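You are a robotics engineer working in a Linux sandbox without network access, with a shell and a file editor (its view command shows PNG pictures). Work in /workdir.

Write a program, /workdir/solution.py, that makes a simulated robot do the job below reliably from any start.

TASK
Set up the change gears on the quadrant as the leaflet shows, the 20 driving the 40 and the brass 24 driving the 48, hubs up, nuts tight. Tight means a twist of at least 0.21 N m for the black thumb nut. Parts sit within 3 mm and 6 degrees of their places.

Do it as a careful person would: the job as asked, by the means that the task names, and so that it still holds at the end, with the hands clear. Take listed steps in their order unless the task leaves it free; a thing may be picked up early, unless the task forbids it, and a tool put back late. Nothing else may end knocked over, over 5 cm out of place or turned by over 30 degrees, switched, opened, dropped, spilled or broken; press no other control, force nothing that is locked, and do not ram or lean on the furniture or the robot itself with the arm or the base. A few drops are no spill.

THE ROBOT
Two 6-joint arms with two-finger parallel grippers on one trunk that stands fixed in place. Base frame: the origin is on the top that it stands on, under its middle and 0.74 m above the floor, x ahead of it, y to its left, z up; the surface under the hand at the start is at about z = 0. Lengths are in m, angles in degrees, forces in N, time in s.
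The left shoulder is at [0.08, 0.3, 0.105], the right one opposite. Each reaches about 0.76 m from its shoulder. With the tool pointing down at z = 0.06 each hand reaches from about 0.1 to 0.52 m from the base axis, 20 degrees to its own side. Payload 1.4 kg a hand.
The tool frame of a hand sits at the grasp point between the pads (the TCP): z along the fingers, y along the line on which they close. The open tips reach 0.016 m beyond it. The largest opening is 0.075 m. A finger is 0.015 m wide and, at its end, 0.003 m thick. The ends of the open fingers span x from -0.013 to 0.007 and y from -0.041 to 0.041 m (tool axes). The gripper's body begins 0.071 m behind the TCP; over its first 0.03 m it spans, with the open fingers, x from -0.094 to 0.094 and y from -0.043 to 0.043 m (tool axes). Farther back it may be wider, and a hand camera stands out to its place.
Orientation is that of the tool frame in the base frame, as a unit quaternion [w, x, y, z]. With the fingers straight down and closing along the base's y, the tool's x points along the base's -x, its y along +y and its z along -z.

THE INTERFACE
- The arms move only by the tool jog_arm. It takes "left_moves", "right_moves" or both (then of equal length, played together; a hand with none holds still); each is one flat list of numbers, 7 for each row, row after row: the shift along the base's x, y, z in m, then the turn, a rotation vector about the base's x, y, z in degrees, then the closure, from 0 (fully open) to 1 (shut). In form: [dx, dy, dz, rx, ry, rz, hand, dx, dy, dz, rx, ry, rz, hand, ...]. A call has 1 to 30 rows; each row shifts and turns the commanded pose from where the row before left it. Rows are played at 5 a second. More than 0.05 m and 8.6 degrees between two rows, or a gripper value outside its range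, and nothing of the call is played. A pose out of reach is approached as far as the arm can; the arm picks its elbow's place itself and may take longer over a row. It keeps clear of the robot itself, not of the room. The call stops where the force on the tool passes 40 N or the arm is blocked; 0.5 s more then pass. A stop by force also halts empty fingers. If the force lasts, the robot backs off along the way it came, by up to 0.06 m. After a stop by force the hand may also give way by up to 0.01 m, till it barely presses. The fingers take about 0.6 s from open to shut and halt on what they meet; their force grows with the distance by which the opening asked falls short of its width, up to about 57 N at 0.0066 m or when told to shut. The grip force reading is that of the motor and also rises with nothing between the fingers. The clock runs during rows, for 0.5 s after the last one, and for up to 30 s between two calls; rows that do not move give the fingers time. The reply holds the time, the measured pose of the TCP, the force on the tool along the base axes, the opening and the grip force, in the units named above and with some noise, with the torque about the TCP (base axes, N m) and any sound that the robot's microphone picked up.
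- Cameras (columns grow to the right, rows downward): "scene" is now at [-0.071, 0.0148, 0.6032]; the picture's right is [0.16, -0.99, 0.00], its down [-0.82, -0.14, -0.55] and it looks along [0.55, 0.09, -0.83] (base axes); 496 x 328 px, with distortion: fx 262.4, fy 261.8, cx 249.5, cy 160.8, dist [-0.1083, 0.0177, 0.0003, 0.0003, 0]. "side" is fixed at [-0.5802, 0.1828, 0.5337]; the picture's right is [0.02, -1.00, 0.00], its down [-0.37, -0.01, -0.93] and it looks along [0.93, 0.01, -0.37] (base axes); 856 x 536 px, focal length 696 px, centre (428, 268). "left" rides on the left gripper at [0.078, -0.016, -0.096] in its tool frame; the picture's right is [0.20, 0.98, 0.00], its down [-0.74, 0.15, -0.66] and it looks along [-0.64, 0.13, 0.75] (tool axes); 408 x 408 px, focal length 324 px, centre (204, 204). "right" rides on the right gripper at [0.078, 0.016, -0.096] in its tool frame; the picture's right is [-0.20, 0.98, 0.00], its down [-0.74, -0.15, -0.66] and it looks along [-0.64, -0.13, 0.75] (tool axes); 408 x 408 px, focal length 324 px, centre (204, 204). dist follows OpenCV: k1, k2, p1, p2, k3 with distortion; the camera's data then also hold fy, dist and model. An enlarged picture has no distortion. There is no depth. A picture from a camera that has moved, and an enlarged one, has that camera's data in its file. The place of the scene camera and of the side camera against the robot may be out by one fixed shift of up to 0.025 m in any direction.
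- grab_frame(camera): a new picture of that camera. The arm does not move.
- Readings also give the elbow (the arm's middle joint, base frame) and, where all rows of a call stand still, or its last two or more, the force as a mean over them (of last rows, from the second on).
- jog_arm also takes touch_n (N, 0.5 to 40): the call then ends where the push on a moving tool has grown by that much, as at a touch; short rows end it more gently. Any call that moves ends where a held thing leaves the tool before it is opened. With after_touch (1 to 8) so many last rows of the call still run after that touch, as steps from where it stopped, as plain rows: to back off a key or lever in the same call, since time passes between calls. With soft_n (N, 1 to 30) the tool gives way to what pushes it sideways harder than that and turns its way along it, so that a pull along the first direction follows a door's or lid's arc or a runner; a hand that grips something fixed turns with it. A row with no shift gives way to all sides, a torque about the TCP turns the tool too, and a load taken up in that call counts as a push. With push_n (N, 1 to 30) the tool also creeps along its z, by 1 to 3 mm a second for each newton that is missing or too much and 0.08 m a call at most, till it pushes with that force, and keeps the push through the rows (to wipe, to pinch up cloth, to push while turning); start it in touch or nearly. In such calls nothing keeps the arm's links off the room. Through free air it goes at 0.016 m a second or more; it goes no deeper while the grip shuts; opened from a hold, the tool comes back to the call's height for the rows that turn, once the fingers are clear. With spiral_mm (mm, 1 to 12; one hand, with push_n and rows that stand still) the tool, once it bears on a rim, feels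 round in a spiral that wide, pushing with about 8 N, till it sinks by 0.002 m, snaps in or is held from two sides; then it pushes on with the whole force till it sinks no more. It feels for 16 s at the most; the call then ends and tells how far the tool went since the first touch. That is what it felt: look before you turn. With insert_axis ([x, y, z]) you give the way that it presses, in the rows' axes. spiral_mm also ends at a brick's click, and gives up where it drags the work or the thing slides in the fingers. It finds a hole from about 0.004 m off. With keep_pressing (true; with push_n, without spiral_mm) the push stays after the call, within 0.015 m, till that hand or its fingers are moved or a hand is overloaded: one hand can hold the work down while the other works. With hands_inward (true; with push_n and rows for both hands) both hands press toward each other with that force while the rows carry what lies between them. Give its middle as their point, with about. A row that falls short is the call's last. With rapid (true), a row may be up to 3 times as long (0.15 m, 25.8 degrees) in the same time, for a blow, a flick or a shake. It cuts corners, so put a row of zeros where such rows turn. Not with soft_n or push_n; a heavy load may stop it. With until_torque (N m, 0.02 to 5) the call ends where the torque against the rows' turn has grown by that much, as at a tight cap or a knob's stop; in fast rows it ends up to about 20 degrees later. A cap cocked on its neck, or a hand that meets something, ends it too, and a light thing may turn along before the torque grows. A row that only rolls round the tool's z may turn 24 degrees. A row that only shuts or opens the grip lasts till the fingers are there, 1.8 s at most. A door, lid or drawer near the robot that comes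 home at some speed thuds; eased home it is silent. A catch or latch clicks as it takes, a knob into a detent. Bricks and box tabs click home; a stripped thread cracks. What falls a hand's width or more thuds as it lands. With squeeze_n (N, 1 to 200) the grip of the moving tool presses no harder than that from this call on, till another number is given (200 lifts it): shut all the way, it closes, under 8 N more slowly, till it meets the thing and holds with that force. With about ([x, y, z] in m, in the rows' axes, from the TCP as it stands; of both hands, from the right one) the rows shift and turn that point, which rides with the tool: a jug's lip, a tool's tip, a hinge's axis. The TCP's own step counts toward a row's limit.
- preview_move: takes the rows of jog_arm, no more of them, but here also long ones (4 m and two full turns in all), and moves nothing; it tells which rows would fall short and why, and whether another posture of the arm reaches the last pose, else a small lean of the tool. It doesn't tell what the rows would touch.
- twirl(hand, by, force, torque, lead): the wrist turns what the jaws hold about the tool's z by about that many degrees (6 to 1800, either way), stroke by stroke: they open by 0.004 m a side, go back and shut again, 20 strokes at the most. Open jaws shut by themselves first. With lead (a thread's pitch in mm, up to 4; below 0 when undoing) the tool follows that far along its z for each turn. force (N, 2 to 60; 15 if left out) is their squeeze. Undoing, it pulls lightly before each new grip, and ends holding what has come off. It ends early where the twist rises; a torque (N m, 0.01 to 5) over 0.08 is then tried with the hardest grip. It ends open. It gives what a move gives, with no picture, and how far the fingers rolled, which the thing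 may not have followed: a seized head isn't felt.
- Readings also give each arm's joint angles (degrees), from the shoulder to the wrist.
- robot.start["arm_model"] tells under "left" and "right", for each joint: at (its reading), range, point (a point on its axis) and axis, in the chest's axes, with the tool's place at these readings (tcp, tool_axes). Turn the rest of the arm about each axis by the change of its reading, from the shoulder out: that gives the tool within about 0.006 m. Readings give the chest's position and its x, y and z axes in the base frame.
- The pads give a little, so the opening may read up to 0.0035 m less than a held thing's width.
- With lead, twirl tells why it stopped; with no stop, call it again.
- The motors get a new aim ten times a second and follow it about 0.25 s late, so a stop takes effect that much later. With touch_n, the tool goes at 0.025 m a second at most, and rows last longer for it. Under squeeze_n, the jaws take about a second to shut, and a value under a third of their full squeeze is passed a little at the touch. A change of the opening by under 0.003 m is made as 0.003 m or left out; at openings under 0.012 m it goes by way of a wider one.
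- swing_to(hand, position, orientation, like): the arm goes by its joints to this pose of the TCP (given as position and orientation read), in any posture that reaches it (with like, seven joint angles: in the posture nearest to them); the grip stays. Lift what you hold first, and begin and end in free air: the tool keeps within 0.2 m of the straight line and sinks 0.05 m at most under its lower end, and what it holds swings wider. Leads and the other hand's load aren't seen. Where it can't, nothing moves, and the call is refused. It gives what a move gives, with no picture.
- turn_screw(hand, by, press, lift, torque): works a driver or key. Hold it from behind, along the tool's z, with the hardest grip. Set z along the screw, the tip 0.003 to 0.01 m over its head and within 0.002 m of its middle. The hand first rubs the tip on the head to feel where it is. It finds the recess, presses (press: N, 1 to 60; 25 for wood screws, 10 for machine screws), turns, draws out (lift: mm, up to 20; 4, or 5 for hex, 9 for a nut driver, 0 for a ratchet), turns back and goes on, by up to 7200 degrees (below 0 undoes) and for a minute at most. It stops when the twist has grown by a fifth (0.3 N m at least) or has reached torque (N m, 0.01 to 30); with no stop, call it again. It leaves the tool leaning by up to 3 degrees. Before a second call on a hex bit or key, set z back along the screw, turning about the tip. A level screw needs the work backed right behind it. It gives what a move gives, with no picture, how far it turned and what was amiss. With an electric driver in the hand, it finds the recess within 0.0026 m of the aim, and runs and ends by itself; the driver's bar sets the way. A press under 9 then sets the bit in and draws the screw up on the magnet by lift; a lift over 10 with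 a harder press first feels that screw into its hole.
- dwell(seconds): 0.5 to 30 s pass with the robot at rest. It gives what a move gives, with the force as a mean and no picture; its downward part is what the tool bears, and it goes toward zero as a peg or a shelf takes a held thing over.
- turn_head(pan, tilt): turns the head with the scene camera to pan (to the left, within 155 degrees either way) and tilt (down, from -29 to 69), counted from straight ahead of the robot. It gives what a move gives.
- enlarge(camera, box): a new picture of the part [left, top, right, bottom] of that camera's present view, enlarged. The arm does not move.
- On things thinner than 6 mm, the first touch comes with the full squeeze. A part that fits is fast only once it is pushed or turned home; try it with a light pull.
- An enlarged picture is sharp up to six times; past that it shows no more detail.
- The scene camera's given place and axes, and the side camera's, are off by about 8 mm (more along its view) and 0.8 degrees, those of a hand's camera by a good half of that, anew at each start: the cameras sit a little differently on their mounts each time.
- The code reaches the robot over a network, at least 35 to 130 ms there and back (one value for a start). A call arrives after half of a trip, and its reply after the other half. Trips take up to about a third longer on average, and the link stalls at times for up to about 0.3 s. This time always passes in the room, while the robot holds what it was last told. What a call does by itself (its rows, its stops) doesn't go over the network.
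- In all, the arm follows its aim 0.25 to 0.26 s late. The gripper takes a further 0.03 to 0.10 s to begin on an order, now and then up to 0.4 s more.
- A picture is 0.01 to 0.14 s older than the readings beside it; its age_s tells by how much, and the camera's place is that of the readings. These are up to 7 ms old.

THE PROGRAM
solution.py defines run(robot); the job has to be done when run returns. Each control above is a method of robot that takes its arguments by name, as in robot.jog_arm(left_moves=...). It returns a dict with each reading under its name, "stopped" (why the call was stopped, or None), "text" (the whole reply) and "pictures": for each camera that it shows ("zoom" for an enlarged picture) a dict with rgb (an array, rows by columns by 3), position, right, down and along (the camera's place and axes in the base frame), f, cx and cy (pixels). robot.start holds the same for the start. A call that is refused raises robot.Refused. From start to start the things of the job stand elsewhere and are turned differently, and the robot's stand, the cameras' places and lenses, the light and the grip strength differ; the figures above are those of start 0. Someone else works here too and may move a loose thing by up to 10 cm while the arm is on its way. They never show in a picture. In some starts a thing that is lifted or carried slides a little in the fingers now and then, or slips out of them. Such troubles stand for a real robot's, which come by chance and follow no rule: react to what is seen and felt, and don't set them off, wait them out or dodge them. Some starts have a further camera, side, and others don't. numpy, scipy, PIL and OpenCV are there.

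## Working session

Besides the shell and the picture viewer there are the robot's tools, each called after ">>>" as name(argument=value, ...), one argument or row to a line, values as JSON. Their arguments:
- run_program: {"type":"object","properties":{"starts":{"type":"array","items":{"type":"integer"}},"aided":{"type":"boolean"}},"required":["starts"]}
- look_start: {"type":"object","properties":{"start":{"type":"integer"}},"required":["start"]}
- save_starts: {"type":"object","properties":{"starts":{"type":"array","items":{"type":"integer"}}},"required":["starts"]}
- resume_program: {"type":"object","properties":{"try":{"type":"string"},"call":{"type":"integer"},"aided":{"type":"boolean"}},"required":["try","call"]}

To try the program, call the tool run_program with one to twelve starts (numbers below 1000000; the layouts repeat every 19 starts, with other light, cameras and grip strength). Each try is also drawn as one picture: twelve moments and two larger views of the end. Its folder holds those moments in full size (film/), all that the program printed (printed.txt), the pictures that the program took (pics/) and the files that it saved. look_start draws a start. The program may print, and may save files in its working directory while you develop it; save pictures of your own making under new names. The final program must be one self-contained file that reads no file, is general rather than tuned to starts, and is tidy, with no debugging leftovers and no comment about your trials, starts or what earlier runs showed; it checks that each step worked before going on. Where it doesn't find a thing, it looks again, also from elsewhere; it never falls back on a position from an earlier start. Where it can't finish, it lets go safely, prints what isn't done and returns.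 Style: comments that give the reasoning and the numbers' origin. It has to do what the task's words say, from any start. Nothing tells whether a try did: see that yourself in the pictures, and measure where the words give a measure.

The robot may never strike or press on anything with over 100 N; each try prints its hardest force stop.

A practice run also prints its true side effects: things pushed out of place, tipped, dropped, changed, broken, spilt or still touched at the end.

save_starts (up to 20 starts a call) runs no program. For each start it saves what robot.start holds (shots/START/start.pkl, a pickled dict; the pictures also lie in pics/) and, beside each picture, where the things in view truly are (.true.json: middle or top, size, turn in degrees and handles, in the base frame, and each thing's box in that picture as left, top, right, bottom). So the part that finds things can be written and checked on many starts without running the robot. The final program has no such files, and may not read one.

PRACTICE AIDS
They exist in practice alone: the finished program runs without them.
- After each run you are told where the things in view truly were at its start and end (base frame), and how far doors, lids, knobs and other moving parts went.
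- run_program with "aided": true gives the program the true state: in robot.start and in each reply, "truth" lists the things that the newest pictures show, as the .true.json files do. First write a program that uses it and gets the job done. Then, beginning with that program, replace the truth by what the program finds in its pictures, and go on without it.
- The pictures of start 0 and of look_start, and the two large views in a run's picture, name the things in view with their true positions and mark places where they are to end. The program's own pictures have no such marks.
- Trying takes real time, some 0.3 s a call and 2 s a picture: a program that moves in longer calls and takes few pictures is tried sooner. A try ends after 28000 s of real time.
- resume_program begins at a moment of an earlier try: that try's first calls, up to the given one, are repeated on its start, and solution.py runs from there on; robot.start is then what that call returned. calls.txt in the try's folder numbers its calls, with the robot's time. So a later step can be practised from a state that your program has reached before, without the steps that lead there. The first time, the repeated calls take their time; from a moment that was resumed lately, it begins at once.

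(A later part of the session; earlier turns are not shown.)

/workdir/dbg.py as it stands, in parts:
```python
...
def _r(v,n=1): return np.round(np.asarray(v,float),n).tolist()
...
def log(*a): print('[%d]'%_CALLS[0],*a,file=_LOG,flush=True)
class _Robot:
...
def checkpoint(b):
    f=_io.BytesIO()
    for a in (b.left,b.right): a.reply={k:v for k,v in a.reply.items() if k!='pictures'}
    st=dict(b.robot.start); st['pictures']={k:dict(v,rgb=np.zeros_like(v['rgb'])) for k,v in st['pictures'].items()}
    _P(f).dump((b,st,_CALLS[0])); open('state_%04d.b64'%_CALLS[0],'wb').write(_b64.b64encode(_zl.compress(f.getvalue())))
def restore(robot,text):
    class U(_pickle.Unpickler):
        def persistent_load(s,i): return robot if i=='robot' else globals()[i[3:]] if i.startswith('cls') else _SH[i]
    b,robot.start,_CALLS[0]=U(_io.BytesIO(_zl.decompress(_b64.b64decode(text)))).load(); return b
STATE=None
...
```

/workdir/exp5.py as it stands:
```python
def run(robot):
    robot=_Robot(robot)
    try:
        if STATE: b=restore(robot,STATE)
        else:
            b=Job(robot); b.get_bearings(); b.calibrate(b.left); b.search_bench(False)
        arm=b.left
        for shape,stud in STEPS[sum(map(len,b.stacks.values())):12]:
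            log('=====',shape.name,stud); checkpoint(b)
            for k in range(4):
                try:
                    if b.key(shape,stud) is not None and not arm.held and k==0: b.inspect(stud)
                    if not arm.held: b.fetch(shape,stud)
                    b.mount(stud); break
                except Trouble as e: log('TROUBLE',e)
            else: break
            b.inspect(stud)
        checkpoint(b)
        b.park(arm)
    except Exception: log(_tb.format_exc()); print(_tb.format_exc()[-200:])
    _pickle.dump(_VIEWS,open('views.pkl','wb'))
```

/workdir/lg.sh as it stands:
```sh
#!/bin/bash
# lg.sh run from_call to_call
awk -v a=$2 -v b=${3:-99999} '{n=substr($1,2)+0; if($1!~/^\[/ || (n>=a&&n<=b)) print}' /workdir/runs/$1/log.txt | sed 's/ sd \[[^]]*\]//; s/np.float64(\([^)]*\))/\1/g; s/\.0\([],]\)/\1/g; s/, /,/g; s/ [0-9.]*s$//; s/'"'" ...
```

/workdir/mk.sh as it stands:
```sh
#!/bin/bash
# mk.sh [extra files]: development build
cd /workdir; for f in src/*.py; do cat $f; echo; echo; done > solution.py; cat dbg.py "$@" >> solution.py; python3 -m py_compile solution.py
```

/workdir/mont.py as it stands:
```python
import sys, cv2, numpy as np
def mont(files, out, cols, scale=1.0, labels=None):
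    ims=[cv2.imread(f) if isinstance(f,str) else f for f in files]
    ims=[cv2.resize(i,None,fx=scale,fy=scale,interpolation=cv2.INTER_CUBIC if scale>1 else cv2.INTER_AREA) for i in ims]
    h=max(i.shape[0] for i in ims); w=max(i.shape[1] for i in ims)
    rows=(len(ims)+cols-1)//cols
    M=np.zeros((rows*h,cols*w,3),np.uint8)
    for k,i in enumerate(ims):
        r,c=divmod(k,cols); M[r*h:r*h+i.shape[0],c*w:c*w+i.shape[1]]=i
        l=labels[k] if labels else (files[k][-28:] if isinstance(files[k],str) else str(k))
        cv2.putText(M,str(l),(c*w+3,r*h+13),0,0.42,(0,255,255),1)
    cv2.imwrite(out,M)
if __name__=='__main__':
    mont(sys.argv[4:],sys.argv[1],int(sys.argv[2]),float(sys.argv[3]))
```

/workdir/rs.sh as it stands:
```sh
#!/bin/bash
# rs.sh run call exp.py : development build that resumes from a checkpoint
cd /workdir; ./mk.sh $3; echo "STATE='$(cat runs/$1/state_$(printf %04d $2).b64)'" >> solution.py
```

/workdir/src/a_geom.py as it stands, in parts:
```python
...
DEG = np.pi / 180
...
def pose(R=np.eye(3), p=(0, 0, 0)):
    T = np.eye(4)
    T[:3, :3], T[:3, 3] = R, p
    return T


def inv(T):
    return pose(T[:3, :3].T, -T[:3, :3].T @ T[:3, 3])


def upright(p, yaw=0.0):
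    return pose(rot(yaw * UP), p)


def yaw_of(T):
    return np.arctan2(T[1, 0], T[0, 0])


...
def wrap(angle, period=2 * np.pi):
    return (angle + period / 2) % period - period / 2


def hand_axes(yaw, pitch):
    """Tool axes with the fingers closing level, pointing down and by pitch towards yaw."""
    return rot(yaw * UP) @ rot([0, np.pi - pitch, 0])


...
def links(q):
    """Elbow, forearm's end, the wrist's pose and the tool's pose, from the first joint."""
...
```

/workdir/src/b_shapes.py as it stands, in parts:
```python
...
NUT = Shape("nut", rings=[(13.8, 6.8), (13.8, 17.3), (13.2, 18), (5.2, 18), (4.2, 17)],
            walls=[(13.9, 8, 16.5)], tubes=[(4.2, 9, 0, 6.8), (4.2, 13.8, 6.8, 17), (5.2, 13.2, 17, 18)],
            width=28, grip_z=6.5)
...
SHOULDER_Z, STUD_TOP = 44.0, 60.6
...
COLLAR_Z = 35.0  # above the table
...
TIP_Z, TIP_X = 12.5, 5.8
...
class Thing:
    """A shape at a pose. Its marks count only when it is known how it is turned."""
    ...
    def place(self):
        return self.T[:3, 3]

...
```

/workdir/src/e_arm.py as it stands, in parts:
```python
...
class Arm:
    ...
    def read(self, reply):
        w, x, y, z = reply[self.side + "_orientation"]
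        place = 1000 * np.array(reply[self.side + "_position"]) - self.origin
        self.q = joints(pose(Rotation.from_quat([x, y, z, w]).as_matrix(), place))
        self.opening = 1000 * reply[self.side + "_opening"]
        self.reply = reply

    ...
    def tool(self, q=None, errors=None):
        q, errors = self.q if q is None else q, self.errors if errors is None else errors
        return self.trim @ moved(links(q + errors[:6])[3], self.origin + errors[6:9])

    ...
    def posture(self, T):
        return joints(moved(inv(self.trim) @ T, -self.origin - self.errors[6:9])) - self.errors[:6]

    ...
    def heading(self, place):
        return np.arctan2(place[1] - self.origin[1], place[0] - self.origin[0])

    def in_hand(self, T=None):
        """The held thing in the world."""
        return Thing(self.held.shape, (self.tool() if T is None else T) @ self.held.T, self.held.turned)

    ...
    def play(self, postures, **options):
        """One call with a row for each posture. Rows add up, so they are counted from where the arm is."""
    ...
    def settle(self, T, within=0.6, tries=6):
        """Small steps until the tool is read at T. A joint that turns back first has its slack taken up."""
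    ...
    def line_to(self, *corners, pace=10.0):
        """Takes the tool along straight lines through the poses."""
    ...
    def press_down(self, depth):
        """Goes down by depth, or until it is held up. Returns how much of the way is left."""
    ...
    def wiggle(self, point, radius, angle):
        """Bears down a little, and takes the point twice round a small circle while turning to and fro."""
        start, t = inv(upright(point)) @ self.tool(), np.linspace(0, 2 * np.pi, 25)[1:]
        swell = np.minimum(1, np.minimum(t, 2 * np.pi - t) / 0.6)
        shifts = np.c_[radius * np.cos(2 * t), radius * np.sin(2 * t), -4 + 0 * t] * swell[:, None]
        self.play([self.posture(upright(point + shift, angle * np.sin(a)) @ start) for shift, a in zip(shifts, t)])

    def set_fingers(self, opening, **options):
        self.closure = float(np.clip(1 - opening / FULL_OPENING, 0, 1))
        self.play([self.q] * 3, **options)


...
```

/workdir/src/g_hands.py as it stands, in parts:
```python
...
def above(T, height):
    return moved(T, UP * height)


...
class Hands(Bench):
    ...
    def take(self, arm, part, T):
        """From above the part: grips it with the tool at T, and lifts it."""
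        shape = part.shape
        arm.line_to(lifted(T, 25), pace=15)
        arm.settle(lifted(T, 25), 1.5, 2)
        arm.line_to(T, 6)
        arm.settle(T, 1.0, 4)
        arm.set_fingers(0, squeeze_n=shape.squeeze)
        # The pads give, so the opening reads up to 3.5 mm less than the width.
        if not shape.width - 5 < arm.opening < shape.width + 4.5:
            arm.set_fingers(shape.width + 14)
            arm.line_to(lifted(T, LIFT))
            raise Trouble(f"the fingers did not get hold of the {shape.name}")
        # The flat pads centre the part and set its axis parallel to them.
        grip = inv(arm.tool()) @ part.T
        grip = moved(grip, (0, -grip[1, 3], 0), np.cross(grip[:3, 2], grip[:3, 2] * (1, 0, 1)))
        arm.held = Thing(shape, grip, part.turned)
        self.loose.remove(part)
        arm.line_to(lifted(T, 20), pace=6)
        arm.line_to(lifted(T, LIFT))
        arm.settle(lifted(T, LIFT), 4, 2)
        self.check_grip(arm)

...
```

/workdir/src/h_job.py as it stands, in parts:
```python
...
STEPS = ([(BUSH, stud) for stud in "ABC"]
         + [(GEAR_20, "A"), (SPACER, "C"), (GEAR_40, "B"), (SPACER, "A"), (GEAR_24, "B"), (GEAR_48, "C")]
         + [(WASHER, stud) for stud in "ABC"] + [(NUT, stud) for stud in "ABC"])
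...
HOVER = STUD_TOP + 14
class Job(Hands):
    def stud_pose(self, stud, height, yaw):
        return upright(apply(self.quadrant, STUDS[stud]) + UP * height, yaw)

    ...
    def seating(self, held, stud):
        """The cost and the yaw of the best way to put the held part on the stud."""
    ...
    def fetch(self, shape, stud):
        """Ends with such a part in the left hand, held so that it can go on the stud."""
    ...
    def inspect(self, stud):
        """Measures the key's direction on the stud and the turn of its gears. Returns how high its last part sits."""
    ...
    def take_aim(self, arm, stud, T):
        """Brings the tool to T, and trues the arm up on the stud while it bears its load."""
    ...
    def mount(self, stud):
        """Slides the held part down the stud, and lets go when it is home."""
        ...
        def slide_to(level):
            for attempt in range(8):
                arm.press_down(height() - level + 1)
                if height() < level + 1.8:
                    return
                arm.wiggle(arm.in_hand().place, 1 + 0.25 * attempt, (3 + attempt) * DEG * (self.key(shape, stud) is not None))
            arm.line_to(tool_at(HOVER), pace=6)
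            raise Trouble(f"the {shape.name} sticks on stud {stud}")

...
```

>>> run_program(
  starts=[0,2,3],
)

```text
start 0: the program ran to its end; ended at 100 s after 46 calls; force stops 0; side effects: none; picture: runs/014_start0/film.png
truly, at the start (base frame, m): keyed bush middle [0.324, 0.422, 0.022], turned -97.0 degrees; gear washer middle [0.242, -0.023, 0.023], turned -142.0 degrees; keyed bush middle [0.4, 0.309, 0.022], turned 38.0 degrees; gear washer middle [0.204, -0.053, 0.023], turned -142.0 degrees; keyed bush middle [0.333, 0.273, 0.022], turned 61.0 degrees; gear washer middle [0.167, -0.083, 0.023], turned -142.0 degrees; twenty tooth gear middle [0.574, 0.445, 0.01], turned 73.0 degrees; forty tooth gear middle [0.496, 0.365, 0.01], turned 119.0 degrees; twenty-four tooth gear middle [0.517, 0.132, 0.01], turned 42.0 degrees; forty-eight tooth gear middle [0.325, -0.085, 0.01], turned -126.0 degrees; red gear spacer middle [0.179, -0.182, 0.01], turned -141.0 degrees; red gear spacer middle [0.449, 0.045, 0.01], turned -76.0 degrees; black thumb nut middle [0.287, 0.034, 0.009], turned 21.0 degrees; black thumb nut middle [0.395, -0.002, 0.009], turned -144.0 degrees; black thumb nut middle [0.252, -0.162, 0.009], turned 41.0 degrees; peg strip middle [0.204, -0.053, 0.012], turned -142.0 degrees
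truly, at the end (base frame, m): keyed bush middle [0.324, 0.422, 0.022], turned -97.0 degrees; gear washer middle [0.242, -0.023, 0.023], turned -142.0 degrees; keyed bush middle [0.4, 0.309, 0.022], turned 38.0 degrees; gear washer middle [0.204, -0.053, 0.023], turned -142.0 degrees; keyed bush middle [0.333, 0.273, 0.022], turned 61.0 degrees; gear washer middle [0.167, -0.083, 0.023], turned -142.0 degrees; twenty tooth gear middle [0.574, 0.445, 0.01], turned 73.0 degrees; forty tooth gear middle [0.496, 0.365, 0.01], turned 119.0 degrees; twenty-four tooth gear middle [0.517, 0.132, 0.01], turned 42.0 degrees; forty-eight tooth gear middle [0.325, -0.085, 0.01], turned -126.0 degrees; red gear spacer middle [0.179, -0.182, 0.01], turned -141.0 degrees; red gear spacer middle [0.449, 0.045, 0.01], turned -76.0 degrees; black thumb nut middle [0.287, 0.034, 0.009], turned 21.0 degrees; black thumb nut middle [0.395, -0.002, 0.009], turned -144.0 degrees; black thumb nut middle [0.252, -0.162, 0.009], turned 41.0 degrees; peg strip middle [0.204, -0.053, 0.012], turned -142.0 degrees
set(start, end)
  File "solution.py", line 59, in offset
    return np.r_[B[:3, 3] - A[:3, 3], rot_log(B[:3, :3] @ A[:3, :3].T)]
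                 ~^^^^^^^
TypeError: 'int' object is not subscriptable

start 2: the program ran to its end; ended at 99 s after 49 calls; force stops 0; side effects: none; picture: runs/014_start2/film.png
truly, at the start (base frame, m): keyed bush middle [0.518, 0.07, 0.022], turned 59.0 degrees; gear washer middle [0.226, 0.031, 0.023], turned -146.0 degrees; keyed bush middle [0.279, 0.346, 0.022], turned -106.0 degrees; gear washer middle [0.186, 0.004, 0.023], turned -146.0 degrees; keyed bush middle [0.638, 0.286, 0.022], turned 131.0 degrees; gear washer middle [0.147, -0.023, 0.023], turned -146.0 degrees; twenty tooth gear middle [0.423, 0.552, 0.01], turned -47.0 degrees; forty tooth gear middle [0.722, 0.495, 0.01], turned 146.0 degrees; twenty-four tooth gear middle [0.545, 0.218, 0.01], turned -79.0 degrees; forty-eight tooth gear middle [0.359, -0.038, 0.01], turned -126.0 degrees; red gear spacer middle [0.317, -0.278, 0.01], turned -42.0 degrees; red gear spacer middle [0.127, -0.123, 0.01], turned 39.0 degrees; black thumb nut middle [0.302, 0.234, 0.009], turned 106.0 degrees; black thumb nut middle [0.222, 0.203, 0.009], turned -29.0 degrees; black thumb nut middle [0.221, -0.109, 0.009], turned -59.0 degrees; thirty-two tooth gear middle [0.721, 0.311, 0.01], turned -132.0 degrees
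truly, at the end (base frame, m): keyed bush middle [0.518, 0.07, 0.022], turned 59.0 degrees; gear washer middle [0.226, 0.031, 0.023], turned -146.0 degrees; keyed bush middle [0.279, 0.346, 0.022], turned -106.0 degrees; gear washer middle [0.186, 0.004, 0.023], turned -146.0 degrees; keyed bush middle [0.638, 0.286, 0.022], turned 131.0 degrees; gear washer middle [0.147, -0.023, 0.023], turned -146.0 degrees; twenty tooth gear middle [0.423, 0.552, 0.01], turned -47.0 degrees; forty tooth gear middle [0.722, 0.495, 0.01], turned 146.0 degrees; twenty-four tooth gear middle [0.545, 0.218, 0.01], turned -79.0 degrees; forty-eight tooth gear middle [0.359, -0.038, 0.01], turned -126.0 degrees; red gear spacer middle [0.317, -0.278, 0.01], turned -42.0 degrees; red gear spacer middle [0.127, -0.123, 0.01], turned 39.0 degrees; black thumb nut middle [0.302, 0.234, 0.009], turned 106.0 degrees; black thumb nut middle [0.222, 0.203, 0.009], turned -29.0 degrees; black thumb nut middle [0.221, -0.109, 0.009], turned -59.0 degrees; gear leaflet middle [0.629, -0.025, 0.133], turned -136.0 degrees
set(start, end)
  File "solution.py", line 59, in offset
    return np.r_[B[:3, 3] - A[:3, 3], rot_log(B[:3, :3] @ A[:3, :3].T)]
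                 ~^^^^^^^
TypeError: 'int' object is not subscriptable

start 3: the program ran to its end; ended at 103 s after 51 calls; force stops 0; side effects: none; picture: runs/014_start3/film.png
truly, at the start (base frame, m): keyed bush middle [0.473, 0.496, 0.022], turned 160.0 degrees; gear washer middle [0.317, 0.069, 0.023], turned -138.0 degrees; keyed bush middle [0.459, 0.358, 0.022], turned 55.0 degrees; gear washer middle [0.281, 0.037, 0.023], turned -138.0 degrees; keyed bush middle [0.617, 0.23, 0.022], turned -178.0 degrees; gear washer middle [0.246, 0.005, 0.023], turned -138.0 degrees; twenty tooth gear middle [0.28, 0.388, 0.01], turned 43.0 degrees; forty tooth gear middle [0.667, 0.462, 0.01], turned -76.0 degrees; twenty-four tooth gear middle [0.534, 0.16, 0.01], turned 7.0 degrees; forty-eight tooth gear middle [0.345, -0.055, 0.01], turned -129.0 degrees; red gear spacer middle [0.278, 0.168, 0.01], turned -67.0 degrees; red gear spacer middle [0.253, -0.248, 0.01], turned -137.0 degrees; black thumb nut middle [0.332, 0.271, 0.009], turned -129.0 degrees; black thumb nut middle [0.082, -0.042, 0.009], turned 137.0 degrees; black thumb nut middle [0.151, 0.17, 0.009], turned 10.0 degrees; peg strip middle [0.281, 0.037, 0.012], turned -138.0 degrees
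truly, at the end (base frame, m): keyed bush middle [0.473, 0.496, 0.022], turned 160.0 degrees; gear washer middle [0.317, 0.069, 0.023], turned -138.0 degrees; keyed bush middle [0.459, 0.358, 0.022], turned 55.0 degrees; gear washer middle [0.281, 0.037, 0.023], turned -138.0 degrees; keyed bush middle [0.617, 0.23, 0.022], turned -178.0 degrees; gear washer middle [0.246, 0.005, 0.023], turned -138.0 degrees; twenty tooth gear middle [0.28, 0.388, 0.01], turned 43.0 degrees; forty tooth gear middle [0.667, 0.462, 0.01], turned -76.0 degrees; twenty-four tooth gear middle [0.534, 0.16, 0.01], turned 7.0 degrees; forty-eight tooth gear middle [0.345, -0.055, 0.01], turned -129.0 degrees; red gear spacer middle [0.278, 0.168, 0.01], turned -67.0 degrees; red gear spacer middle [0.253, -0.248, 0.01], turned -137.0 degrees; black thumb nut middle [0.332, 0.271, 0.009], turned -129.0 degrees; black thumb nut middle [0.082, -0.042, 0.009], turned 137.0 degrees; black thumb nut middle [0.151, 0.17, 0.009], turned 10.0 degrees; thirty-two tooth gear middle [0.721, 0.311, 0.01], turned -132.0 degrees
set(start, end)
  File "solution.py", line 59, in offset
    return np.r_[B[:3, 3] - A[:3, 3], rot_log(B[:3, :3] @ A[:3, :3].T)]
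                 ~^^^^^^^
TypeError: 'int' object is not subscriptable
```

```bash
cd /workdir; sed -i 's/arm.line_to(T, 6)/arm.line_to(T, pace=6)/' src/g_hands.py; ./mk.sh exp5.py; python3 -m pyflakes solution.py 2>&1 | head
```

```text
python3.13: No module named pyflakes
```

>>> run_program(
  starts=[0,2],
)

```text
start 0: the program ran to its end; ended at 1520 s after 813 calls; force stops 0; side effects: gt washer0 is still touched; picture: runs/015_start0/film.png
truly, at the start (base frame, m): keyed bush middle [0.324, 0.422, 0.022], turned -97.0 degrees; gear washer middle [0.242, -0.023, 0.023], turned -142.0 degrees; keyed bush middle [0.4, 0.309, 0.022], turned 38.0 degrees; gear washer middle [0.204, -0.053, 0.023], turned -142.0 degrees; keyed bush middle [0.333, 0.273, 0.022], turned 61.0 degrees; gear washer middle [0.167, -0.083, 0.023], turned -142.0 degrees; twenty tooth gear middle [0.574, 0.445, 0.01], turned 73.0 degrees; forty tooth gear middle [0.496, 0.365, 0.01], turned 119.0 degrees; twenty-four tooth gear middle [0.517, 0.132, 0.01], turned 42.0 degrees; forty-eight tooth gear middle [0.325, -0.085, 0.01], turned -126.0 degrees; red gear spacer middle [0.179, -0.182, 0.01], turned -141.0 degrees; red gear spacer middle [0.449, 0.045, 0.01], turned -76.0 degrees; black thumb nut middle [0.287, 0.034, 0.009], turned 21.0 degrees; black thumb nut middle [0.395, -0.002, 0.009], turned -144.0 degrees; black thumb nut middle [0.252, -0.162, 0.009], turned 41.0 degrees; peg strip middle [0.204, -0.053, 0.012], turned -142.0 degrees
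truly, at the end (base frame, m): keyed bush middle [0.328, 0.102, 0.056], turned 148.0 degrees; gear washer middle [0.07, 0.6, 0.218], turned -33.0 degrees; keyed bush middle [0.368, 0.163, 0.056], turned 98.0 degrees; gear washer middle [0.204, -0.053, 0.023], turned -142.0 degrees; keyed bush middle [0.42, 0.193, 0.056], turned 132.0 degrees; gear washer middle [0.167, -0.083, 0.023], turned -142.0 degrees; twenty tooth gear middle [0.42, 0.193, 0.048], turned 132.0 degrees; forty tooth gear middle [0.368, 0.163, 0.048], turned 101.0 degrees; twenty-four tooth gear middle [0.368, 0.163, 0.068], turned 98.0 degrees; forty-eight tooth gear middle [0.328, 0.102, 0.068], turned 152.0 degrees; red gear spacer middle [0.421, 0.193, 0.068], turned 135.0 degrees; red gear spacer middle [0.328, 0.101, 0.048], turned 149.0 degrees; black thumb nut middle [0.287, 0.034, 0.009], turned 21.0 degrees; black thumb nut middle [0.395, -0.002, 0.009], turned -144.0 degrees; black thumb nut middle [0.252, -0.162, 0.009], turned 41.0 degrees; peg strip middle [0.204, -0.053, 0.012], turned -142.0 degrees

start 2: the program ran to its end; ended at 1750 s after 880 calls; force stops 0; side effects: gt washer0 is still touched; picture: runs/015_start2/film.png
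truly, at the start (base frame, m): keyed bush middle [0.518, 0.07, 0.022], turned 59.0 degrees; gear washer middle [0.226, 0.031, 0.023], turned -146.0 degrees; keyed bush middle [0.279, 0.346, 0.022], turned -106.0 degrees; gear washer middle [0.186, 0.004, 0.023], turned -146.0 degrees; keyed bush middle [0.638, 0.286, 0.022], turned 131.0 degrees; gear washer middle [0.147, -0.023, 0.023], turned -146.0 degrees; twenty tooth gear middle [0.423, 0.552, 0.01], turned -47.0 degrees; forty tooth gear middle [0.722, 0.495, 0.01], turned 146.0 degrees; twenty-four tooth gear middle [0.545, 0.218, 0.01], turned -79.0 degrees; forty-eight tooth gear middle [0.359, -0.038, 0.01], turned -126.0 degrees; red gear spacer middle [0.317, -0.278, 0.01], turned -42.0 degrees; red gear spacer middle [0.127, -0.123, 0.01], turned 39.0 degrees; black thumb nut middle [0.302, 0.234, 0.009], turned 106.0 degrees; black thumb nut middle [0.222, 0.203, 0.009], turned -29.0 degrees; black thumb nut middle [0.221, -0.109, 0.009], turned -59.0 degrees; thirty-two tooth gear middle [0.721, 0.311, 0.01], turned -132.0 degrees
truly, at the end (base frame, m): keyed bush middle [0.456, 0.228, 0.056], turned 156.0 degrees; gear washer middle [0.09, 0.591, 0.213], turned -34.0 degrees; keyed bush middle [0.403, 0.198, 0.056], turned 162.0 degrees; gear washer middle [0.186, 0.004, 0.023], turned -146.0 degrees; keyed bush middle [0.364, 0.137, 0.056], turned 152.0 degrees; gear washer middle [0.147, -0.023, 0.023], turned -146.0 degrees; twenty tooth gear middle [0.456, 0.228, 0.048], turned 156.0 degrees; forty tooth gear middle [0.403, 0.198, 0.048], turned 161.0 degrees; twenty-four tooth gear middle [0.403, 0.198, 0.068], turned 163.0 degrees; forty-eight tooth gear middle [0.364, 0.138, 0.068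], turned 150.0 degrees; red gear spacer middle [0.456, 0.228, 0.068], turned 160.0 degrees; red gear spacer middle [0.364, 0.137, 0.048], turned 151.0 degrees; black thumb nut middle [0.302, 0.234, 0.009], turned 106.0 degrees; black thumb nut middle [0.222, 0.203, 0.009], turned -29.0 degrees; black thumb nut middle [0.221, -0.109, 0.009], turned -59.0 degrees; peg strip middle [0.186, 0.004, 0.012], turned -146.0 degrees
```

```bash
cd /workdir; grep -n "=====\|TROUB\|drag" runs/015_start0/log.txt | cut -c1-100| tail -22; N=$(grep "===== washer" runs/015_start0/log.txt | head -1 | sed 's/\[\([0-9]*\)\].*/\1/'); ./lg.sh 015_start0 $N | head -50; grep -h "drag\|wiggle" runs/015_start[02]/log.txt
```

```text
58:[137] ===== bush C
65:[152] take TROUBLE the left arm stopped: stopped in row 6 (left hand): the held thing left the to
66:[152] TROUBLE the left arm stopped: stopped in row 6 (left hand): the held thing left the tool; t
68:[154] take_aim TROUBLE the bush is not seen in the hand
69:[154] mount TROUBLE the bush is not seen in the hand
70:[154] TROUBLE the bush is not seen in the hand
72:[175] TROUBLE no bush was found
91:[223] ===== 20-tooth gear A
127:[311] ===== spacer C
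157:[368] ===== 40-tooth gear B
184:[426] ===== spacer A
216:[503] ===== 24-tooth gear B
240:[552] ===== 48-tooth gear C
269:[610] ===== washer A
296:[673] mount TROUBLE the washer sticks on stud A
297:[673] TROUBLE the washer sticks on stud A
318:[720] mount TROUBLE the washer sticks on stud A
319:[720] TROUBLE the washer sticks on stud A
340:[766] mount TROUBLE the washer sticks on stud A
341:[766] TROUBLE the washer sticks on stud A
362:[810] mount TROUBLE the washer sticks on stud A
363:[810] TROUBLE the washer sticks on stud A
[610]   v109 48-tooth share 0.52 [-0.2,-0.5,-0.2,0.2,-0.2,-0.1] rng 0.2
[610] inspect -> (C,-0.2,[148.7,148.5,152.1])
[610] ===== washer A
[610] plan -> (washer,[237,-38.3,20],0,False,left,direct,True,q,[-57,27,92,58,-3,-34],pitch,8)
[614]   v110 washer share 0.73 [-2.2,0.7,2,-0.2,0,-0] rng -1.2
[614] examine -> (trim,[0.7,1.1,-3.2])
[614] plan -> (washer,[237,-38.3,20],0,False,left,direct,True,q,[-57,27,91,59,-3,-34],pitch,8)
[626]   v111 washer share 0.71 [0.1,0.2,-0.7,1.1,0.3,-0.5] rng -0.9
[626] take -> (opening,26.9,held,[1.2,0.2,12.8],tilt,8.3)
[626] mount (washer,A)
[629]   v112 washer share 0.71 [0.2,-0.1,-0.3,0.3,0,-0.1] rng -0.7
[630]   v113 plate share 0.51 [1.5,0.2,0.8,0,-0.2,-0.2] rng 0.0
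[630] take_aim -> ([-1.3,-0.2,-0.7,-0,0.2,0.2],q,[-16,28,69,77,1,7])
[643] press_down -> (depth 23.1 left 4.2,[413.9,177.2,82.2],[-0.7,0.4,-0.2])
[644] wiggle -> ([413.9,177,82.4],[-2.1,0.7,-1.5])
[647] press_down -> (depth 4.4 left 3.9,[413.8,176.2,81.9],[-0.6,1.5,1.8])
[648] wiggle -> ([413.1,177.1,82.6],[-3.1,1.4,-2.1])
[651] press_down -> (depth 4.6 left 3.9,[413.8,177.9,81.9],[-4.2,0.7,0.4])
[652] wiggle -> ([413.5,177.1,82.1],[-1.7,0.9,0.5])
[655] press_down -> (depth 4.1 left 3.8,[413.3,177.2,81.8],[0.5,-0.1,4.9])
[656] wiggle -> ([413.6,176.7,81.8],[0.9,-0.4,4.3])
[659] press_down -> (depth 3.8 left 3.7,[413.6,176.2,81.7],[-1.4,0.1,4])
[660] wiggle -> ([413.8,176.5,81.7],[-1.4,-0.1,5.1])
[663] press_down -> (depth 3.7 left 3.6,[413.8,176.4,81.6],[-1.3,0.6,4.9])
[664] wiggle -> ([413.9,176.7,81.7],[-2.9,1,3.8])
[667] press_down -> (depth 3.7 left 3.6,[413.7,177.2,81.6],[-0.9,0.4,5.4])
[668] wiggle -> ([413.6,176.7,81.6],[-2,0.4,5.5])
[671] press_down -> (depth 3.6 left 3.4,[413.7,176.3,81.4],[-1.8,1.6,6.8])
[672] wiggle -> ([413.8,176.6,81.5],[-1.6,0,7])
[673] mount TROUBLE the washer sticks on stud A
[673] TROUBLE the washer sticks on stud A
[673] mount (washer,A)
[676]   v114 washer share 0.74 [0.2,-0,-0.2,-0.1,0,0] rng -0.5
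[677]   v115 plate share 0.46 [1,-1,1.1,-0,-0.4,-0.5] rng -0.0
[677] take_aim -> ([-0.7,1,-1.1,0,0.4,0.5],q,[-17,28,70,77,1,7])
[690] press_down -> (depth 24.2 left 3.8,[413.6,177.1,81.8],[-2.8,0.7,0])
[691] wiggle -> ([413.6,177.3,82],[0.1,0.2,1])
[694] press_down -> (depth 4.0 left 3.5,[413.6,177.3,81.5],[0.1,1.2,2])
[695] wiggle -> ([413.7,177.5,81.7],[-1.2,0.1,2.5])
[698] press_down -> (depth 3.7 left 3.5,[413.6,177.5,81.5],[-0.9,1.3,3.2])
[699] wiggle -> ([413.7,177.7,81.6],[-1.5,0.2,2.3])
[702] press_down -> (depth 3.6 left 3.6,[414,177.4,81.6],[-1.3,-0.1,4.3])
[703] wiggle -> ([414,177.2,81.7],[-2.2,1.4,2.5])
[706] press_down -> (depth 3.7 left 3.5,[413.9,177.4,81.5],[-1.5,0.6,5.8])
[707] wiggle -> ([414,177.5,81.7],[0.9,-1,6.4])
[710] press_down -> (depth 3.7 left 3.4,[414,177.3,81.4],[-2.5,0.8,4.8])
[711] wiggle -> ([413.9,177.4,81.5],[-1.6,0.4,5.1])
[714] press_down -> (depth 3.5 left 3.4,[413.8,176.9,81.4],[-2.8,1.1,4.9])
[715] wiggle -> ([414,177.6,81.4],[-2.9,0.5,5.7])
[718] press_down -> (depth 3.4 left 3.0,[414,177.4,81],[-1.8,1.1,8.2])
[127] wiggle -> ([362.5, 148.3, 37.3], [-1.3, -0.8, -0.4])
[644] wiggle -> ([413.9, 177.0, 82.4], [-2.1, 0.7, -1.5])
[648] wiggle -> ([413.1, 177.1, 82.6], [-3.1, 1.4, -2.1])
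[652] wiggle -> ([413.5, 177.1, 82.1], [-1.7, 0.9, 0.5])
[656] wiggle -> ([413.6, 176.7, 81.8], [0.9, -0.4, 4.3])
[660] wiggle -> ([413.8, 176.5, 81.7], [-1.4, -0.1, 5.1])
[664] wiggle -> ([413.9, 176.7, 81.7], [-2.9, 1.0, 3.8])
[668] wiggle -> ([413.6, 176.7, 81.6], [-2.0, 0.4, 5.5])
[672] wiggle -> ([413.8, 176.6, 81.5], [-1.6, 0.0, 7.0])
[691] wiggle -> ([413.6, 177.3, 82.0], [0.1, 0.2, 1.0])
[695] wiggle -> ([413.7, 177.5, 81.7], [-1.2, 0.1, 2.5])
[699] wiggle -> ([413.7, 177.7, 81.6], [-1.5, 0.2, 2.3])
[703] wiggle -> ([414.0, 177.2, 81.7], [-2.2, 1.4, 2.5])
[707] wiggle -> ([414.0, 177.5, 81.7], [0.9, -1.0, 6.4])
[711] wiggle -> ([413.9, 177.4, 81.5], [-1.6, 0.4, 5.1])
[715] wiggle -> ([414.0, 177.6, 81.4], [-2.9, 0.5, 5.7])
[719] wiggle -> ([413.9, 177.2, 81.0], [-1.1, 0.4, 8.0])
[737] wiggle -> ([413.9, 178.2, 82.2], [-0.7, -0.7, -0.4])
[741] wiggle -> ([413.9, 178.3, 82.0], [-1.7, 0.2, 0.4])
[745] wiggle -> ([413.8, 177.5, 81.9], [-1.8, 1.4, 1.6])
[749] wiggle -> ([413.7, 178.0, 81.9], [-2.1, 0.5, 2.2])
[753] wiggle -> ([413.6, 177.8, 81.7], [-1.2, -0.2, 3.7])
[757] wiggle -> ([413.7, 177.0, 81.6], [-2.8, 0.9, 4.0])
[761] wiggle -> ([413.7, 177.6, 81.4], [-2.4, 1.4, 6.3])
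[765] wiggle -> ([413.7, 177.6, 81.3], [-2.0, -0.1, 6.2])
[780] wiggle -> ([412.9, 177.9, 82.4], [2.3, -0.1, 0.4])
[784] wiggle -> ([413.1, 178.3, 82.0], [-0.9, 0.5, 0.9])
[788] wiggle -> ([413.1, 178.2, 81.8], [-1.5, 1.5, 1.5])
[792] wiggle -> ([413.4, 178.2, 81.7], [-2.3, 0.4, 1.4])
[796] wiggle -> ([413.3, 177.7, 81.7], [-1.8, 1.3, 3.4])
[800] wiggle -> ([413.3, 177.9, 81.5], [-0.8, 1.1, 5.0])
[804] wiggle -> ([413.3, 177.6, 81.5], [-1.7, 1.7, 5.4])
[808] wiggle -> ([413.0, 176.7, 81.5], [1.7, 0.2, 6.0])
[87] wiggle -> ([468.8, 224.6, 37.2], [0.3, -0.2, -1.0])
[371] drag -> ([684.5, 481.5, 0.0], [11.0, 35.0, 89.0, 18.0, -4.0, 96.0])
[563] wiggle -> ([467.7, 225.4, 78.4], [2.5, -0.1, -0.1])
[707] wiggle -> ([467.2, 224.3, 86.3], [-2.2, 0.9, -1.2])
[712] wiggle -> ([467.7, 224.6, 83.2], [-0.8, 0.7, 0.8])
[716] wiggle -> ([467.7, 224.4, 83.0], [-2.2, 0.6, 0.8])
[720] wiggle -> ([467.4, 225.0, 82.9], [-1.4, 0.7, 2.8])
[724] wiggle -> ([467.6, 224.1, 82.8], [-3.1, 1.0, 1.9])
[728] wiggle -> ([467.9, 225.5, 82.3], [-5.2, 0.1, 2.1])
[732] wiggle -> ([467.8, 224.5, 82.3], [-1.6, 0.3, 5.8])
[736] wiggle -> ([468.3, 225.8, 82.2], [1.8, -0.1, 6.2])
[754] wiggle -> ([467.1, 225.5, 83.5], [-2.6, 0.5, -0.7])
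[758] wiggle -> ([467.2, 225.5, 82.1], [-0.9, -1.1, 0.8])
[762] wiggle -> ([467.1, 225.0, 82.1], [-2.6, 0.1, -1.1])
[766] wiggle -> ([467.1, 224.9, 81.3], [-2.0, 0.7, 3.4])
[770] wiggle -> ([467.1, 225.4, 81.3], [-1.6, -0.2, 3.7])
[774] wiggle -> ([466.9, 224.7, 81.3], [-2.8, 0.1, 3.6])
[778] wiggle -> ([467.2, 225.5, 81.0], [-1.8, 0.9, 5.5])
[782] wiggle -> ([467.3, 224.8, 81.0], [-2.9, 0.2, 7.0])
[801] wiggle -> ([467.5, 224.6, 82.8], [-4.8, 1.3, -1.1])
[805] wiggle -> ([467.4, 225.1, 82.1], [-4.1, 0.7, -0.4])
[809] wiggle -> ([467.3, 224.5, 82.1], [-2.9, 0.8, -0.5])
[813] wiggle -> ([467.5, 225.3, 81.8], [-3.2, 0.3, 1.7])
[817] wiggle -> ([467.4, 226.0, 81.9], [-3.5, 0.4, 0.5])
[821] wiggle -> ([467.3, 225.2, 81.8], [1.9, 0.0, 6.1])
[825] wiggle -> ([467.5, 224.9, 81.5], [-3.2, 0.6, 4.1])
[829] wiggle -> ([467.7, 225.2, 81.1], [-2.2, 0.7, 6.1])
[848] wiggle -> ([467.4, 225.3, 82.7], [0.7, 0.1, 0.0])
[852] wiggle -> ([467.2, 224.9, 82.1], [-2.6, 0.0, 2.5])
[856] wiggle -> ([467.3, 225.1, 82.0], [-2.2, 0.5, 2.4])
[860] wiggle -> ([467.1, 224.1, 81.7], [-4.3, -0.5, 2.9])
[864] wiggle -> ([467.4, 224.8, 82.0], [0.6, 0.2, 6.5])
[868] wiggle -> ([467.5, 225.1, 81.8], [-3.6, 0.5, 4.3])
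[872] wiggle -> ([467.4, 224.4, 81.4], [-2.5, -0.3, 5.3])
[876] wiggle -> ([467.4, 224.8, 81.5], [-2.7, 0.9, 5.9])
```

```bash
cd /workdir/runs/015_start0; python3 ../../mont.py ../../my/a1.png 4 0.5 v110_*.jpg v111_*.jpg v112_*.jpg v113_*.jpg; cd ../..; ./lg.sh 015_start0 137 175 | cut -c1-220; grep STOPPED runs/015_start0/log.txt; ./lg.sh 015_start2 350 420 | grep -v "  v"
```

```text
[137]   v24 bush share 0.52 [-0.1,-0.3,-0.1,-0.4,-0.2,0] rng 0.6
[137]   v25 bush share 0.51 [-0.2,-0.3,-0,-0.3,-0.1,0] rng 0.7
[137]   key 97.5 best 98 0.56 rival 0.31 az -26
[137] inspect -> (B,-0.1,[97.5])
[137] ===== bush C
[137] plan -> (bush,[318.9,408,0],0,False,left,direct,True,q,[27,12,112,53,-4,-45],pitch,8)
[142]   v26 bush share 0.58 [-0.2,-1.1,0.9,0.8,0.2,0] rng -0.1
[142]   key -96.0 best -96 0.56 rival 0.27 az -2
[142] examine -> (trim,[2.8,-0.7,-1.7])
[142] plan -> (bush,[318.9,408,0],-96,True,left,direct,True,q,[28,11,112,53,-4,-45],pitch,8)
[152] STOPPED jog_arm stopped in row 6 (left hand): the held thing left the tool; the commanded pose is now the measured one
[152] take TROUBLE the left arm stopped: stopped in row 6 (left hand): the held thing left the tool; the commanded pose is now the measured one
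[152] TROUBLE the left arm stopped: stopped in row 6 (left hand): the held thing left the tool; the commanded pose is now the measured one
[152] mount (bush,C)
[154] take_aim TROUBLE the bush is not seen in the hand
[154] mount TROUBLE the bush is not seen in the hand
[154] TROUBLE the bush is not seen in the hand
[175] take_stock -> [(was,161,-98.0),(was,199,-68.0),(was,237,-38.0),(nut,281,19.0),(48-,320,-101.0),(spa,443,30.0),(nut,245,-177.0),(nut,390,-17.0),(
[175] TROUBLE no bush was found
[175] plan -> (bush,[317.2,409.5,0],0,False,left,direct,True,q,[28,12,112,53,-4,-45],pitch,8)
[152] STOPPED jog_arm stopped in row 6 (left hand): the held thing left the tool; the commanded pose is now the measured one
[353]   key 164.9 best 165 0.63 rival 0.30 az -2
[353] inspect -> (B,-0.4,[164.9])
[353] plan -> None
[358]   key 146.4 best 146 0.54 rival 0.20 az -13
[358] examine -> (trim,[7.3,-0.9,-4.9])
[365] press_down -> (depth 16.0 left 19.0,[730,493.9,34.7],[-1.5,-0.1,-0.5])
[371] drag -> ([684.5,481.5,0],[11,35,89,18,-4,96])
[371] plan -> (40-tooth gear,[684.5,481.5,0],146,True,left,direct,False,q,[17,56,52,27,-0,1],pitch,44)
[375]   key 137.1 best 137 0.57 rival 0.23 az -65
[375] examine -> (trim,[7.3,-0.9,-3.8])
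[375] plan -> (40-tooth gear,[678,479,0],137,True,left,direct,False,q,[17,54,57,24,-0,1],pitch,44)
[387] take -> (opening,30.2,held,[14,0.2,22.3],tilt,39.2)
[407] press_down -> (depth 57.0 left 12.7,[392.6,422.7,3.1],[-1.1,0.3,-3.6])
[409] put_down -> ([392.6,422.7,0],160)
[409] plan -> (40-tooth gear,[392.6,422.7,0],160,True,left,direct,True,q,[20,21,102,49,2,20],pitch,8)
[413]   key 160.0 best 160 0.42 rival 0.23 az -28
[413] examine -> (trim,[0,0,-2.2])
[413] plan -> (40-tooth gear,[391.4,421.8,0],160,True,left,direct,True,q,[20,20,102,49,2,20],pitch,8)
```

View /workdir/my/a1.png

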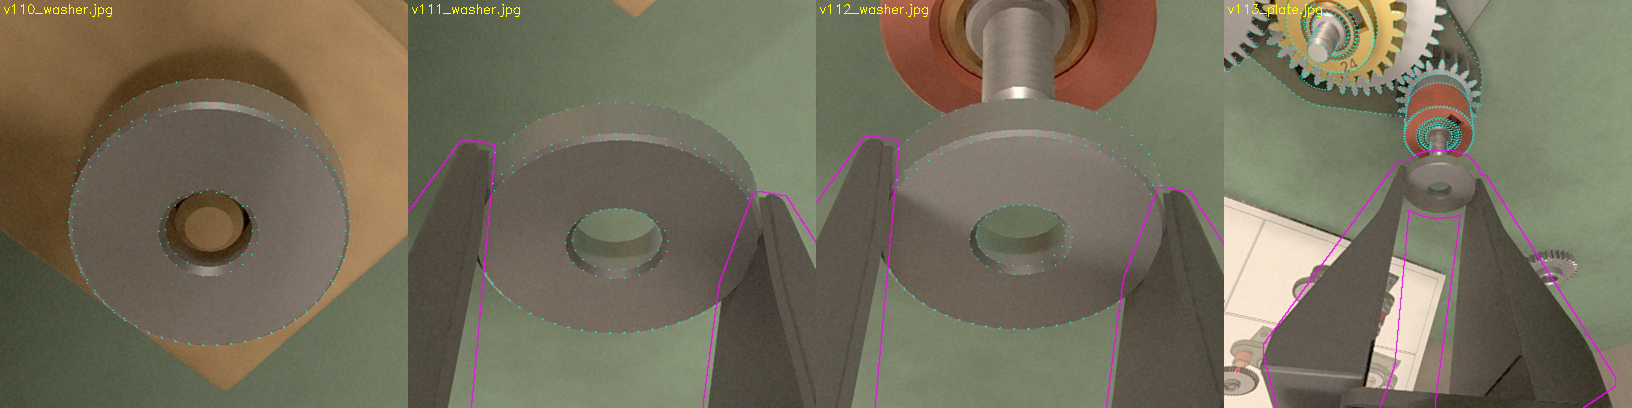

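```bash
cd /workdir; grep -h "take ->" runs/015_start[02]/log.txt | sed 's/np.float64//' | awk '{printf "%s ", $0; if(NR%2==0) print ""}' | sed "s/take -> ('opening', //g; s/'held', //g; s/'tilt', //g"; cat > exp6.py <<'E'
def j6(arm):
    r=arm.reply; F=np.array(r['left_ft_force']); M=np.array(r['left_wrist_torque']); T=links(arm.q)[3]
    return 'Mz %.2f j6 %.2f F %s'%(M[2],-T[:3,2]@(M+np.cross(T[:3,0]*0.044,F)),_r(F,0))
def arc(arm,stud_xy,grip,z0,z1,y0,y1,step=8,**opt):
    n=int(abs(y1-y0)/DEG/step)+1
    ps=[arm.posture(upright((*stud_xy,z0+(z1-z0)*t),y0+(y1-y0)*t)@inv(grip)) for t in np.linspace(0,1,n+1)[1:]]
    try: arm.play(ps,**opt)
    except Trouble: pass
    N=arm.tool()@grip
    return 'yaw miss %.1f'%(wrap(yaw_of(N)-y1)/DEG),_r(N[:3,3]-(*stud_xy,COLLAR_Z)),j6(arm)
def start_nut(b,stud):
    arm=b.left; b.fetch(NUT,stud)
    cost,yaw=b.seating(arm.held,stud)
    b.take_aim(arm,stud,b.stud_pose(stud,HOVER,yaw)@inv(arm.held.T))
    T=b.stud_pose(stud,STUD_TOP+5,yaw)@inv(arm.held.T)
    arm.line_to(T,pace=6); arm.settle(T,1.0,4); arm.press_down(15); arm.wiggle(arm.in_hand().place,1,0); arm.press_down(10)
    xy=b.stud_pose(stud,0,0)[:2,3]; grip=arm.held.T; z=arm.in_hand().place[2]
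    log('q6',arm.q[5]/DEG, _r(arm.q/DEG,0))
    mid=yaw+arm.q[5]
    log('back',arc(arm,xy,grip,z,z-2,yaw,mid+80*DEG,7)); log('q',_r(arm.q/DEG,0))
    log('fwd',arc(arm,xy,grip,z-2,z-3,mid+80*DEG,mid-80*DEG,7)); log('q',_r(arm.q/DEG,0))
    return xy,grip,mid,z
def peek(b,arm,stud):
    r=b.robot.enlarge(camera='left',box=[130,110,280,260]); log('truth',[(t['centre'],t['yaw'],t['tilt']) for t in r.get('truth',[]) if 'nut' in t['name'] and t['centre'][2]>.05] if isinstance(r.get('truth'),list) else str(r.get('truth'))[:300])
def run(robot):
    robot=_Robot(robot)
    try:
        b=restore(robot,STATE); arm=b.left
        for shape,stud in STEPS[sum(map(len,b.stacks.values())):12]:
            log('=====',shape.name,stud); checkpoint(b)
            b.fetch(shape,stud); b.mount(stud); b.inspect(stud)
        checkpoint(b)
        xy,grip,mid,z=start_nut(b,'A'); arm.held=None
        for k in range(24):
            z1=max(z-0.55,COLLAR_Z+49)
            arm.set_fingers(40)
            log(k,'ret',arc(arm,xy,grip,z,z,mid-80*DEG,mid+80*DEG,16,rapid=True))
            arm.set_fingers(0,squeeze_n=25); log(k,'open %.1f'%arm.opening,j6(arm))
            r=arc(arm,xy,grip,z,z1,mid+80*DEG,mid-80*DEG,8,until_torque=0.4); log(k,'fwd',r); z=z1
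            if k%3==0: peek(b,arm,'A')
            if arm.reply['stopped']: 
                log(arm.reply['text']); peek(b,arm,'A'); break
        checkpoint(b)
        arm.set_fingers(40); arm.line_to(above(arm.tool(),30)); b.stacks['A'].append(Thing(NUT,b.stud_pose('A',49,0)))
        xy,grip,mid,z=start_nut(b,'B'); arm.held=None; arm.set_fingers(40)
        T=pose(hand_axes(arm.heading(xy),0),(*xy,z+6.5+TIP_Z-1)); log('q',_r(arm.posture(T)/DEG,0)); arm.line_to(T); arm.settle(T)
        for k in range(3):
            r=robot.twirl(hand='left',by=1800,force=20,torque=0.35,lead=1.25); arm.read(r); log(r['text'][:700]); log(_r(arm.tool()[:3,3]-(*xy,0))); peek(b,arm,'B')
            if r['stopped']: break
    except Exception: log(_tb.format_exc()); print(_tb.format_exc()[-200:])
    _pickle.dump(_VIEWS,open('views.pkl','wb'))
E
sed -i 's/if height() < level + 1.8:/if height() < level + (4.5 if shape is WASHER else 1.8):/' src/h_job.py; ./rs.sh 015_start0 610 exp6.py; sed -n '609,611p' runs/015_start0/calls.txt
```

```text
[53] 19.9, [6.5, -1.0, 31.2], (16.0)) [100] 19.9, [2.2, -1.0, 31.6], (7.8)) 
[190] 17.5, [3.1, 0.2, 35.1], (7.5)) [242] 29.7, [13.2, 0.3, 24.6], (34.4)) 
[279] 30.1, [3.5, -0.1, 25.1], (8.4)) [333] 31.5, [4.4, 0.1, 17.5], (16.0)) 
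[388] 30.4, [6.3, -0.0, 25.4], (15.4)) [443] 31.1, [8.5, -0.1, 17.4], (34.4)) 
[478] 31.1, [1.7, -0.0, 16.8], (8.6)) [520] 30.1, [6.5, -0.2, 26.1], (15.9)) 
[574] 30.8, [4.7, -0.1, 26.0], (14.9)) [626] 26.9, [1.2, 0.2, 12.8], (8.3)) 
[58] 17.5, [12.6, 0.1, 33.9], (23.9)) [108] 17.3, [5.0, 0.4, 32.1], (7.8)) 
[153] 17.5, [17.8, -0.0, 30.1], (35.2)) [186] 17.5, [1.8, 0.3, 31.3], (8.0)) 
[266] 30.2, [2.8, 0.2, 25.8], (7.0)) [318] 31.3, [1.1, -0.2, 17.3], (6.4)) 
[387] 30.2, [14.0, 0.2, 22.3], (39.2)) [426] 30.4, [3.8, 0.2, 25.6], (8.3)) 
[505] 31.3, [1.4, -0.1, 17.9], (9.2)) [544] 31.3, [1.3, 0.1, 16.6], (6.8)) 
[601] 30.4, [5.7, 0.0, 25.2], (16.3)) [649] 30.8, [4.7, -0.0, 25.9], (7.1)) 
[690] 26.8, [0.5, 0.1, 11.2], (8.0)) 609 1075.7 s enlarge
610 1076.3 s enlarge
611 1079.7 s jog_arm
```

>>> resume_program(
  try="015_start0",
  call=610,
  aided=true,
)

```text
start 0: the program ran to its end; ended at 1330 s after 137 calls; force stops 0; side effects: gt nut0 is still touched; picture: runs/016_start0/film.png
truly, at the start (base frame, m): keyed bush middle [0.324, 0.422, 0.022], turned -97.0 degrees; gear washer middle [0.242, -0.023, 0.023], turned -142.0 degrees; keyed bush middle [0.4, 0.309, 0.022], turned 38.0 degrees; gear washer middle [0.204, -0.053, 0.023], turned -142.0 degrees; keyed bush middle [0.333, 0.273, 0.022], turned 61.0 degrees; gear washer middle [0.167, -0.083, 0.023], turned -142.0 degrees; twenty tooth gear middle [0.574, 0.445, 0.01], turned 73.0 degrees; forty tooth gear middle [0.496, 0.365, 0.01], turned 119.0 degrees; twenty-four tooth gear middle [0.517, 0.132, 0.01], turned 42.0 degrees; forty-eight tooth gear middle [0.325, -0.085, 0.01], turned -126.0 degrees; red gear spacer middle [0.179, -0.182, 0.01], turned -141.0 degrees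; red gear spacer middle [0.449, 0.045, 0.01], turned -76.0 degrees; black thumb nut middle [0.287, 0.034, 0.009], turned 21.0 degrees; black thumb nut middle [0.395, -0.002, 0.009], turned -144.0 degrees; black thumb nut middle [0.252, -0.162, 0.009], turned 41.0 degrees; peg strip middle [0.204, -0.053, 0.012], turned -142.0 degrees
truly, at the end (base frame, m): keyed bush middle [0.328, 0.102, 0.056], turned 148.0 degrees; gear washer middle [0.42, 0.192, 0.081], turned -142.0 degrees; keyed bush middle [0.368, 0.163, 0.056], turned 98.0 degrees; gear washer middle [0.367, 0.162, 0.081], turned -23.0 degrees; keyed bush middle [0.42, 0.193, 0.056], turned 130.0 degrees; gear washer middle [0.328, 0.102, 0.081], turned -97.0 degrees; twenty tooth gear middle [0.42, 0.193, 0.048], turned 129.0 degrees; forty tooth gear middle [0.368, 0.163, 0.048], turned 102.0 degrees; twenty-four tooth gear middle [0.368, 0.163, 0.068], turned 99.0 degrees; forty-eight tooth gear middle [0.328, 0.102, 0.068], turned 152.0 degrees; red gear spacer middle [0.42, 0.192, 0.068], turned 132.0 degrees; red gear spacer middle [0.328, 0.101, 0.048], turned 149.0 degrees; black thumb nut middle [0.42, 0.193, 0.1], turned 112.0 degrees; black thumb nut middle [0.395, -0.002, 0.009], turned -144.0 degrees; black thumb nut middle [0.252, -0.162, 0.009], turned 41.0 degrees; thirty-two tooth gear middle [0.686, 0.276, 0.01], turned -132.0 degrees
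           ~~~~~~~~~~~~^^
Refused: row 1 steps farther than a row can; nothing moved
```

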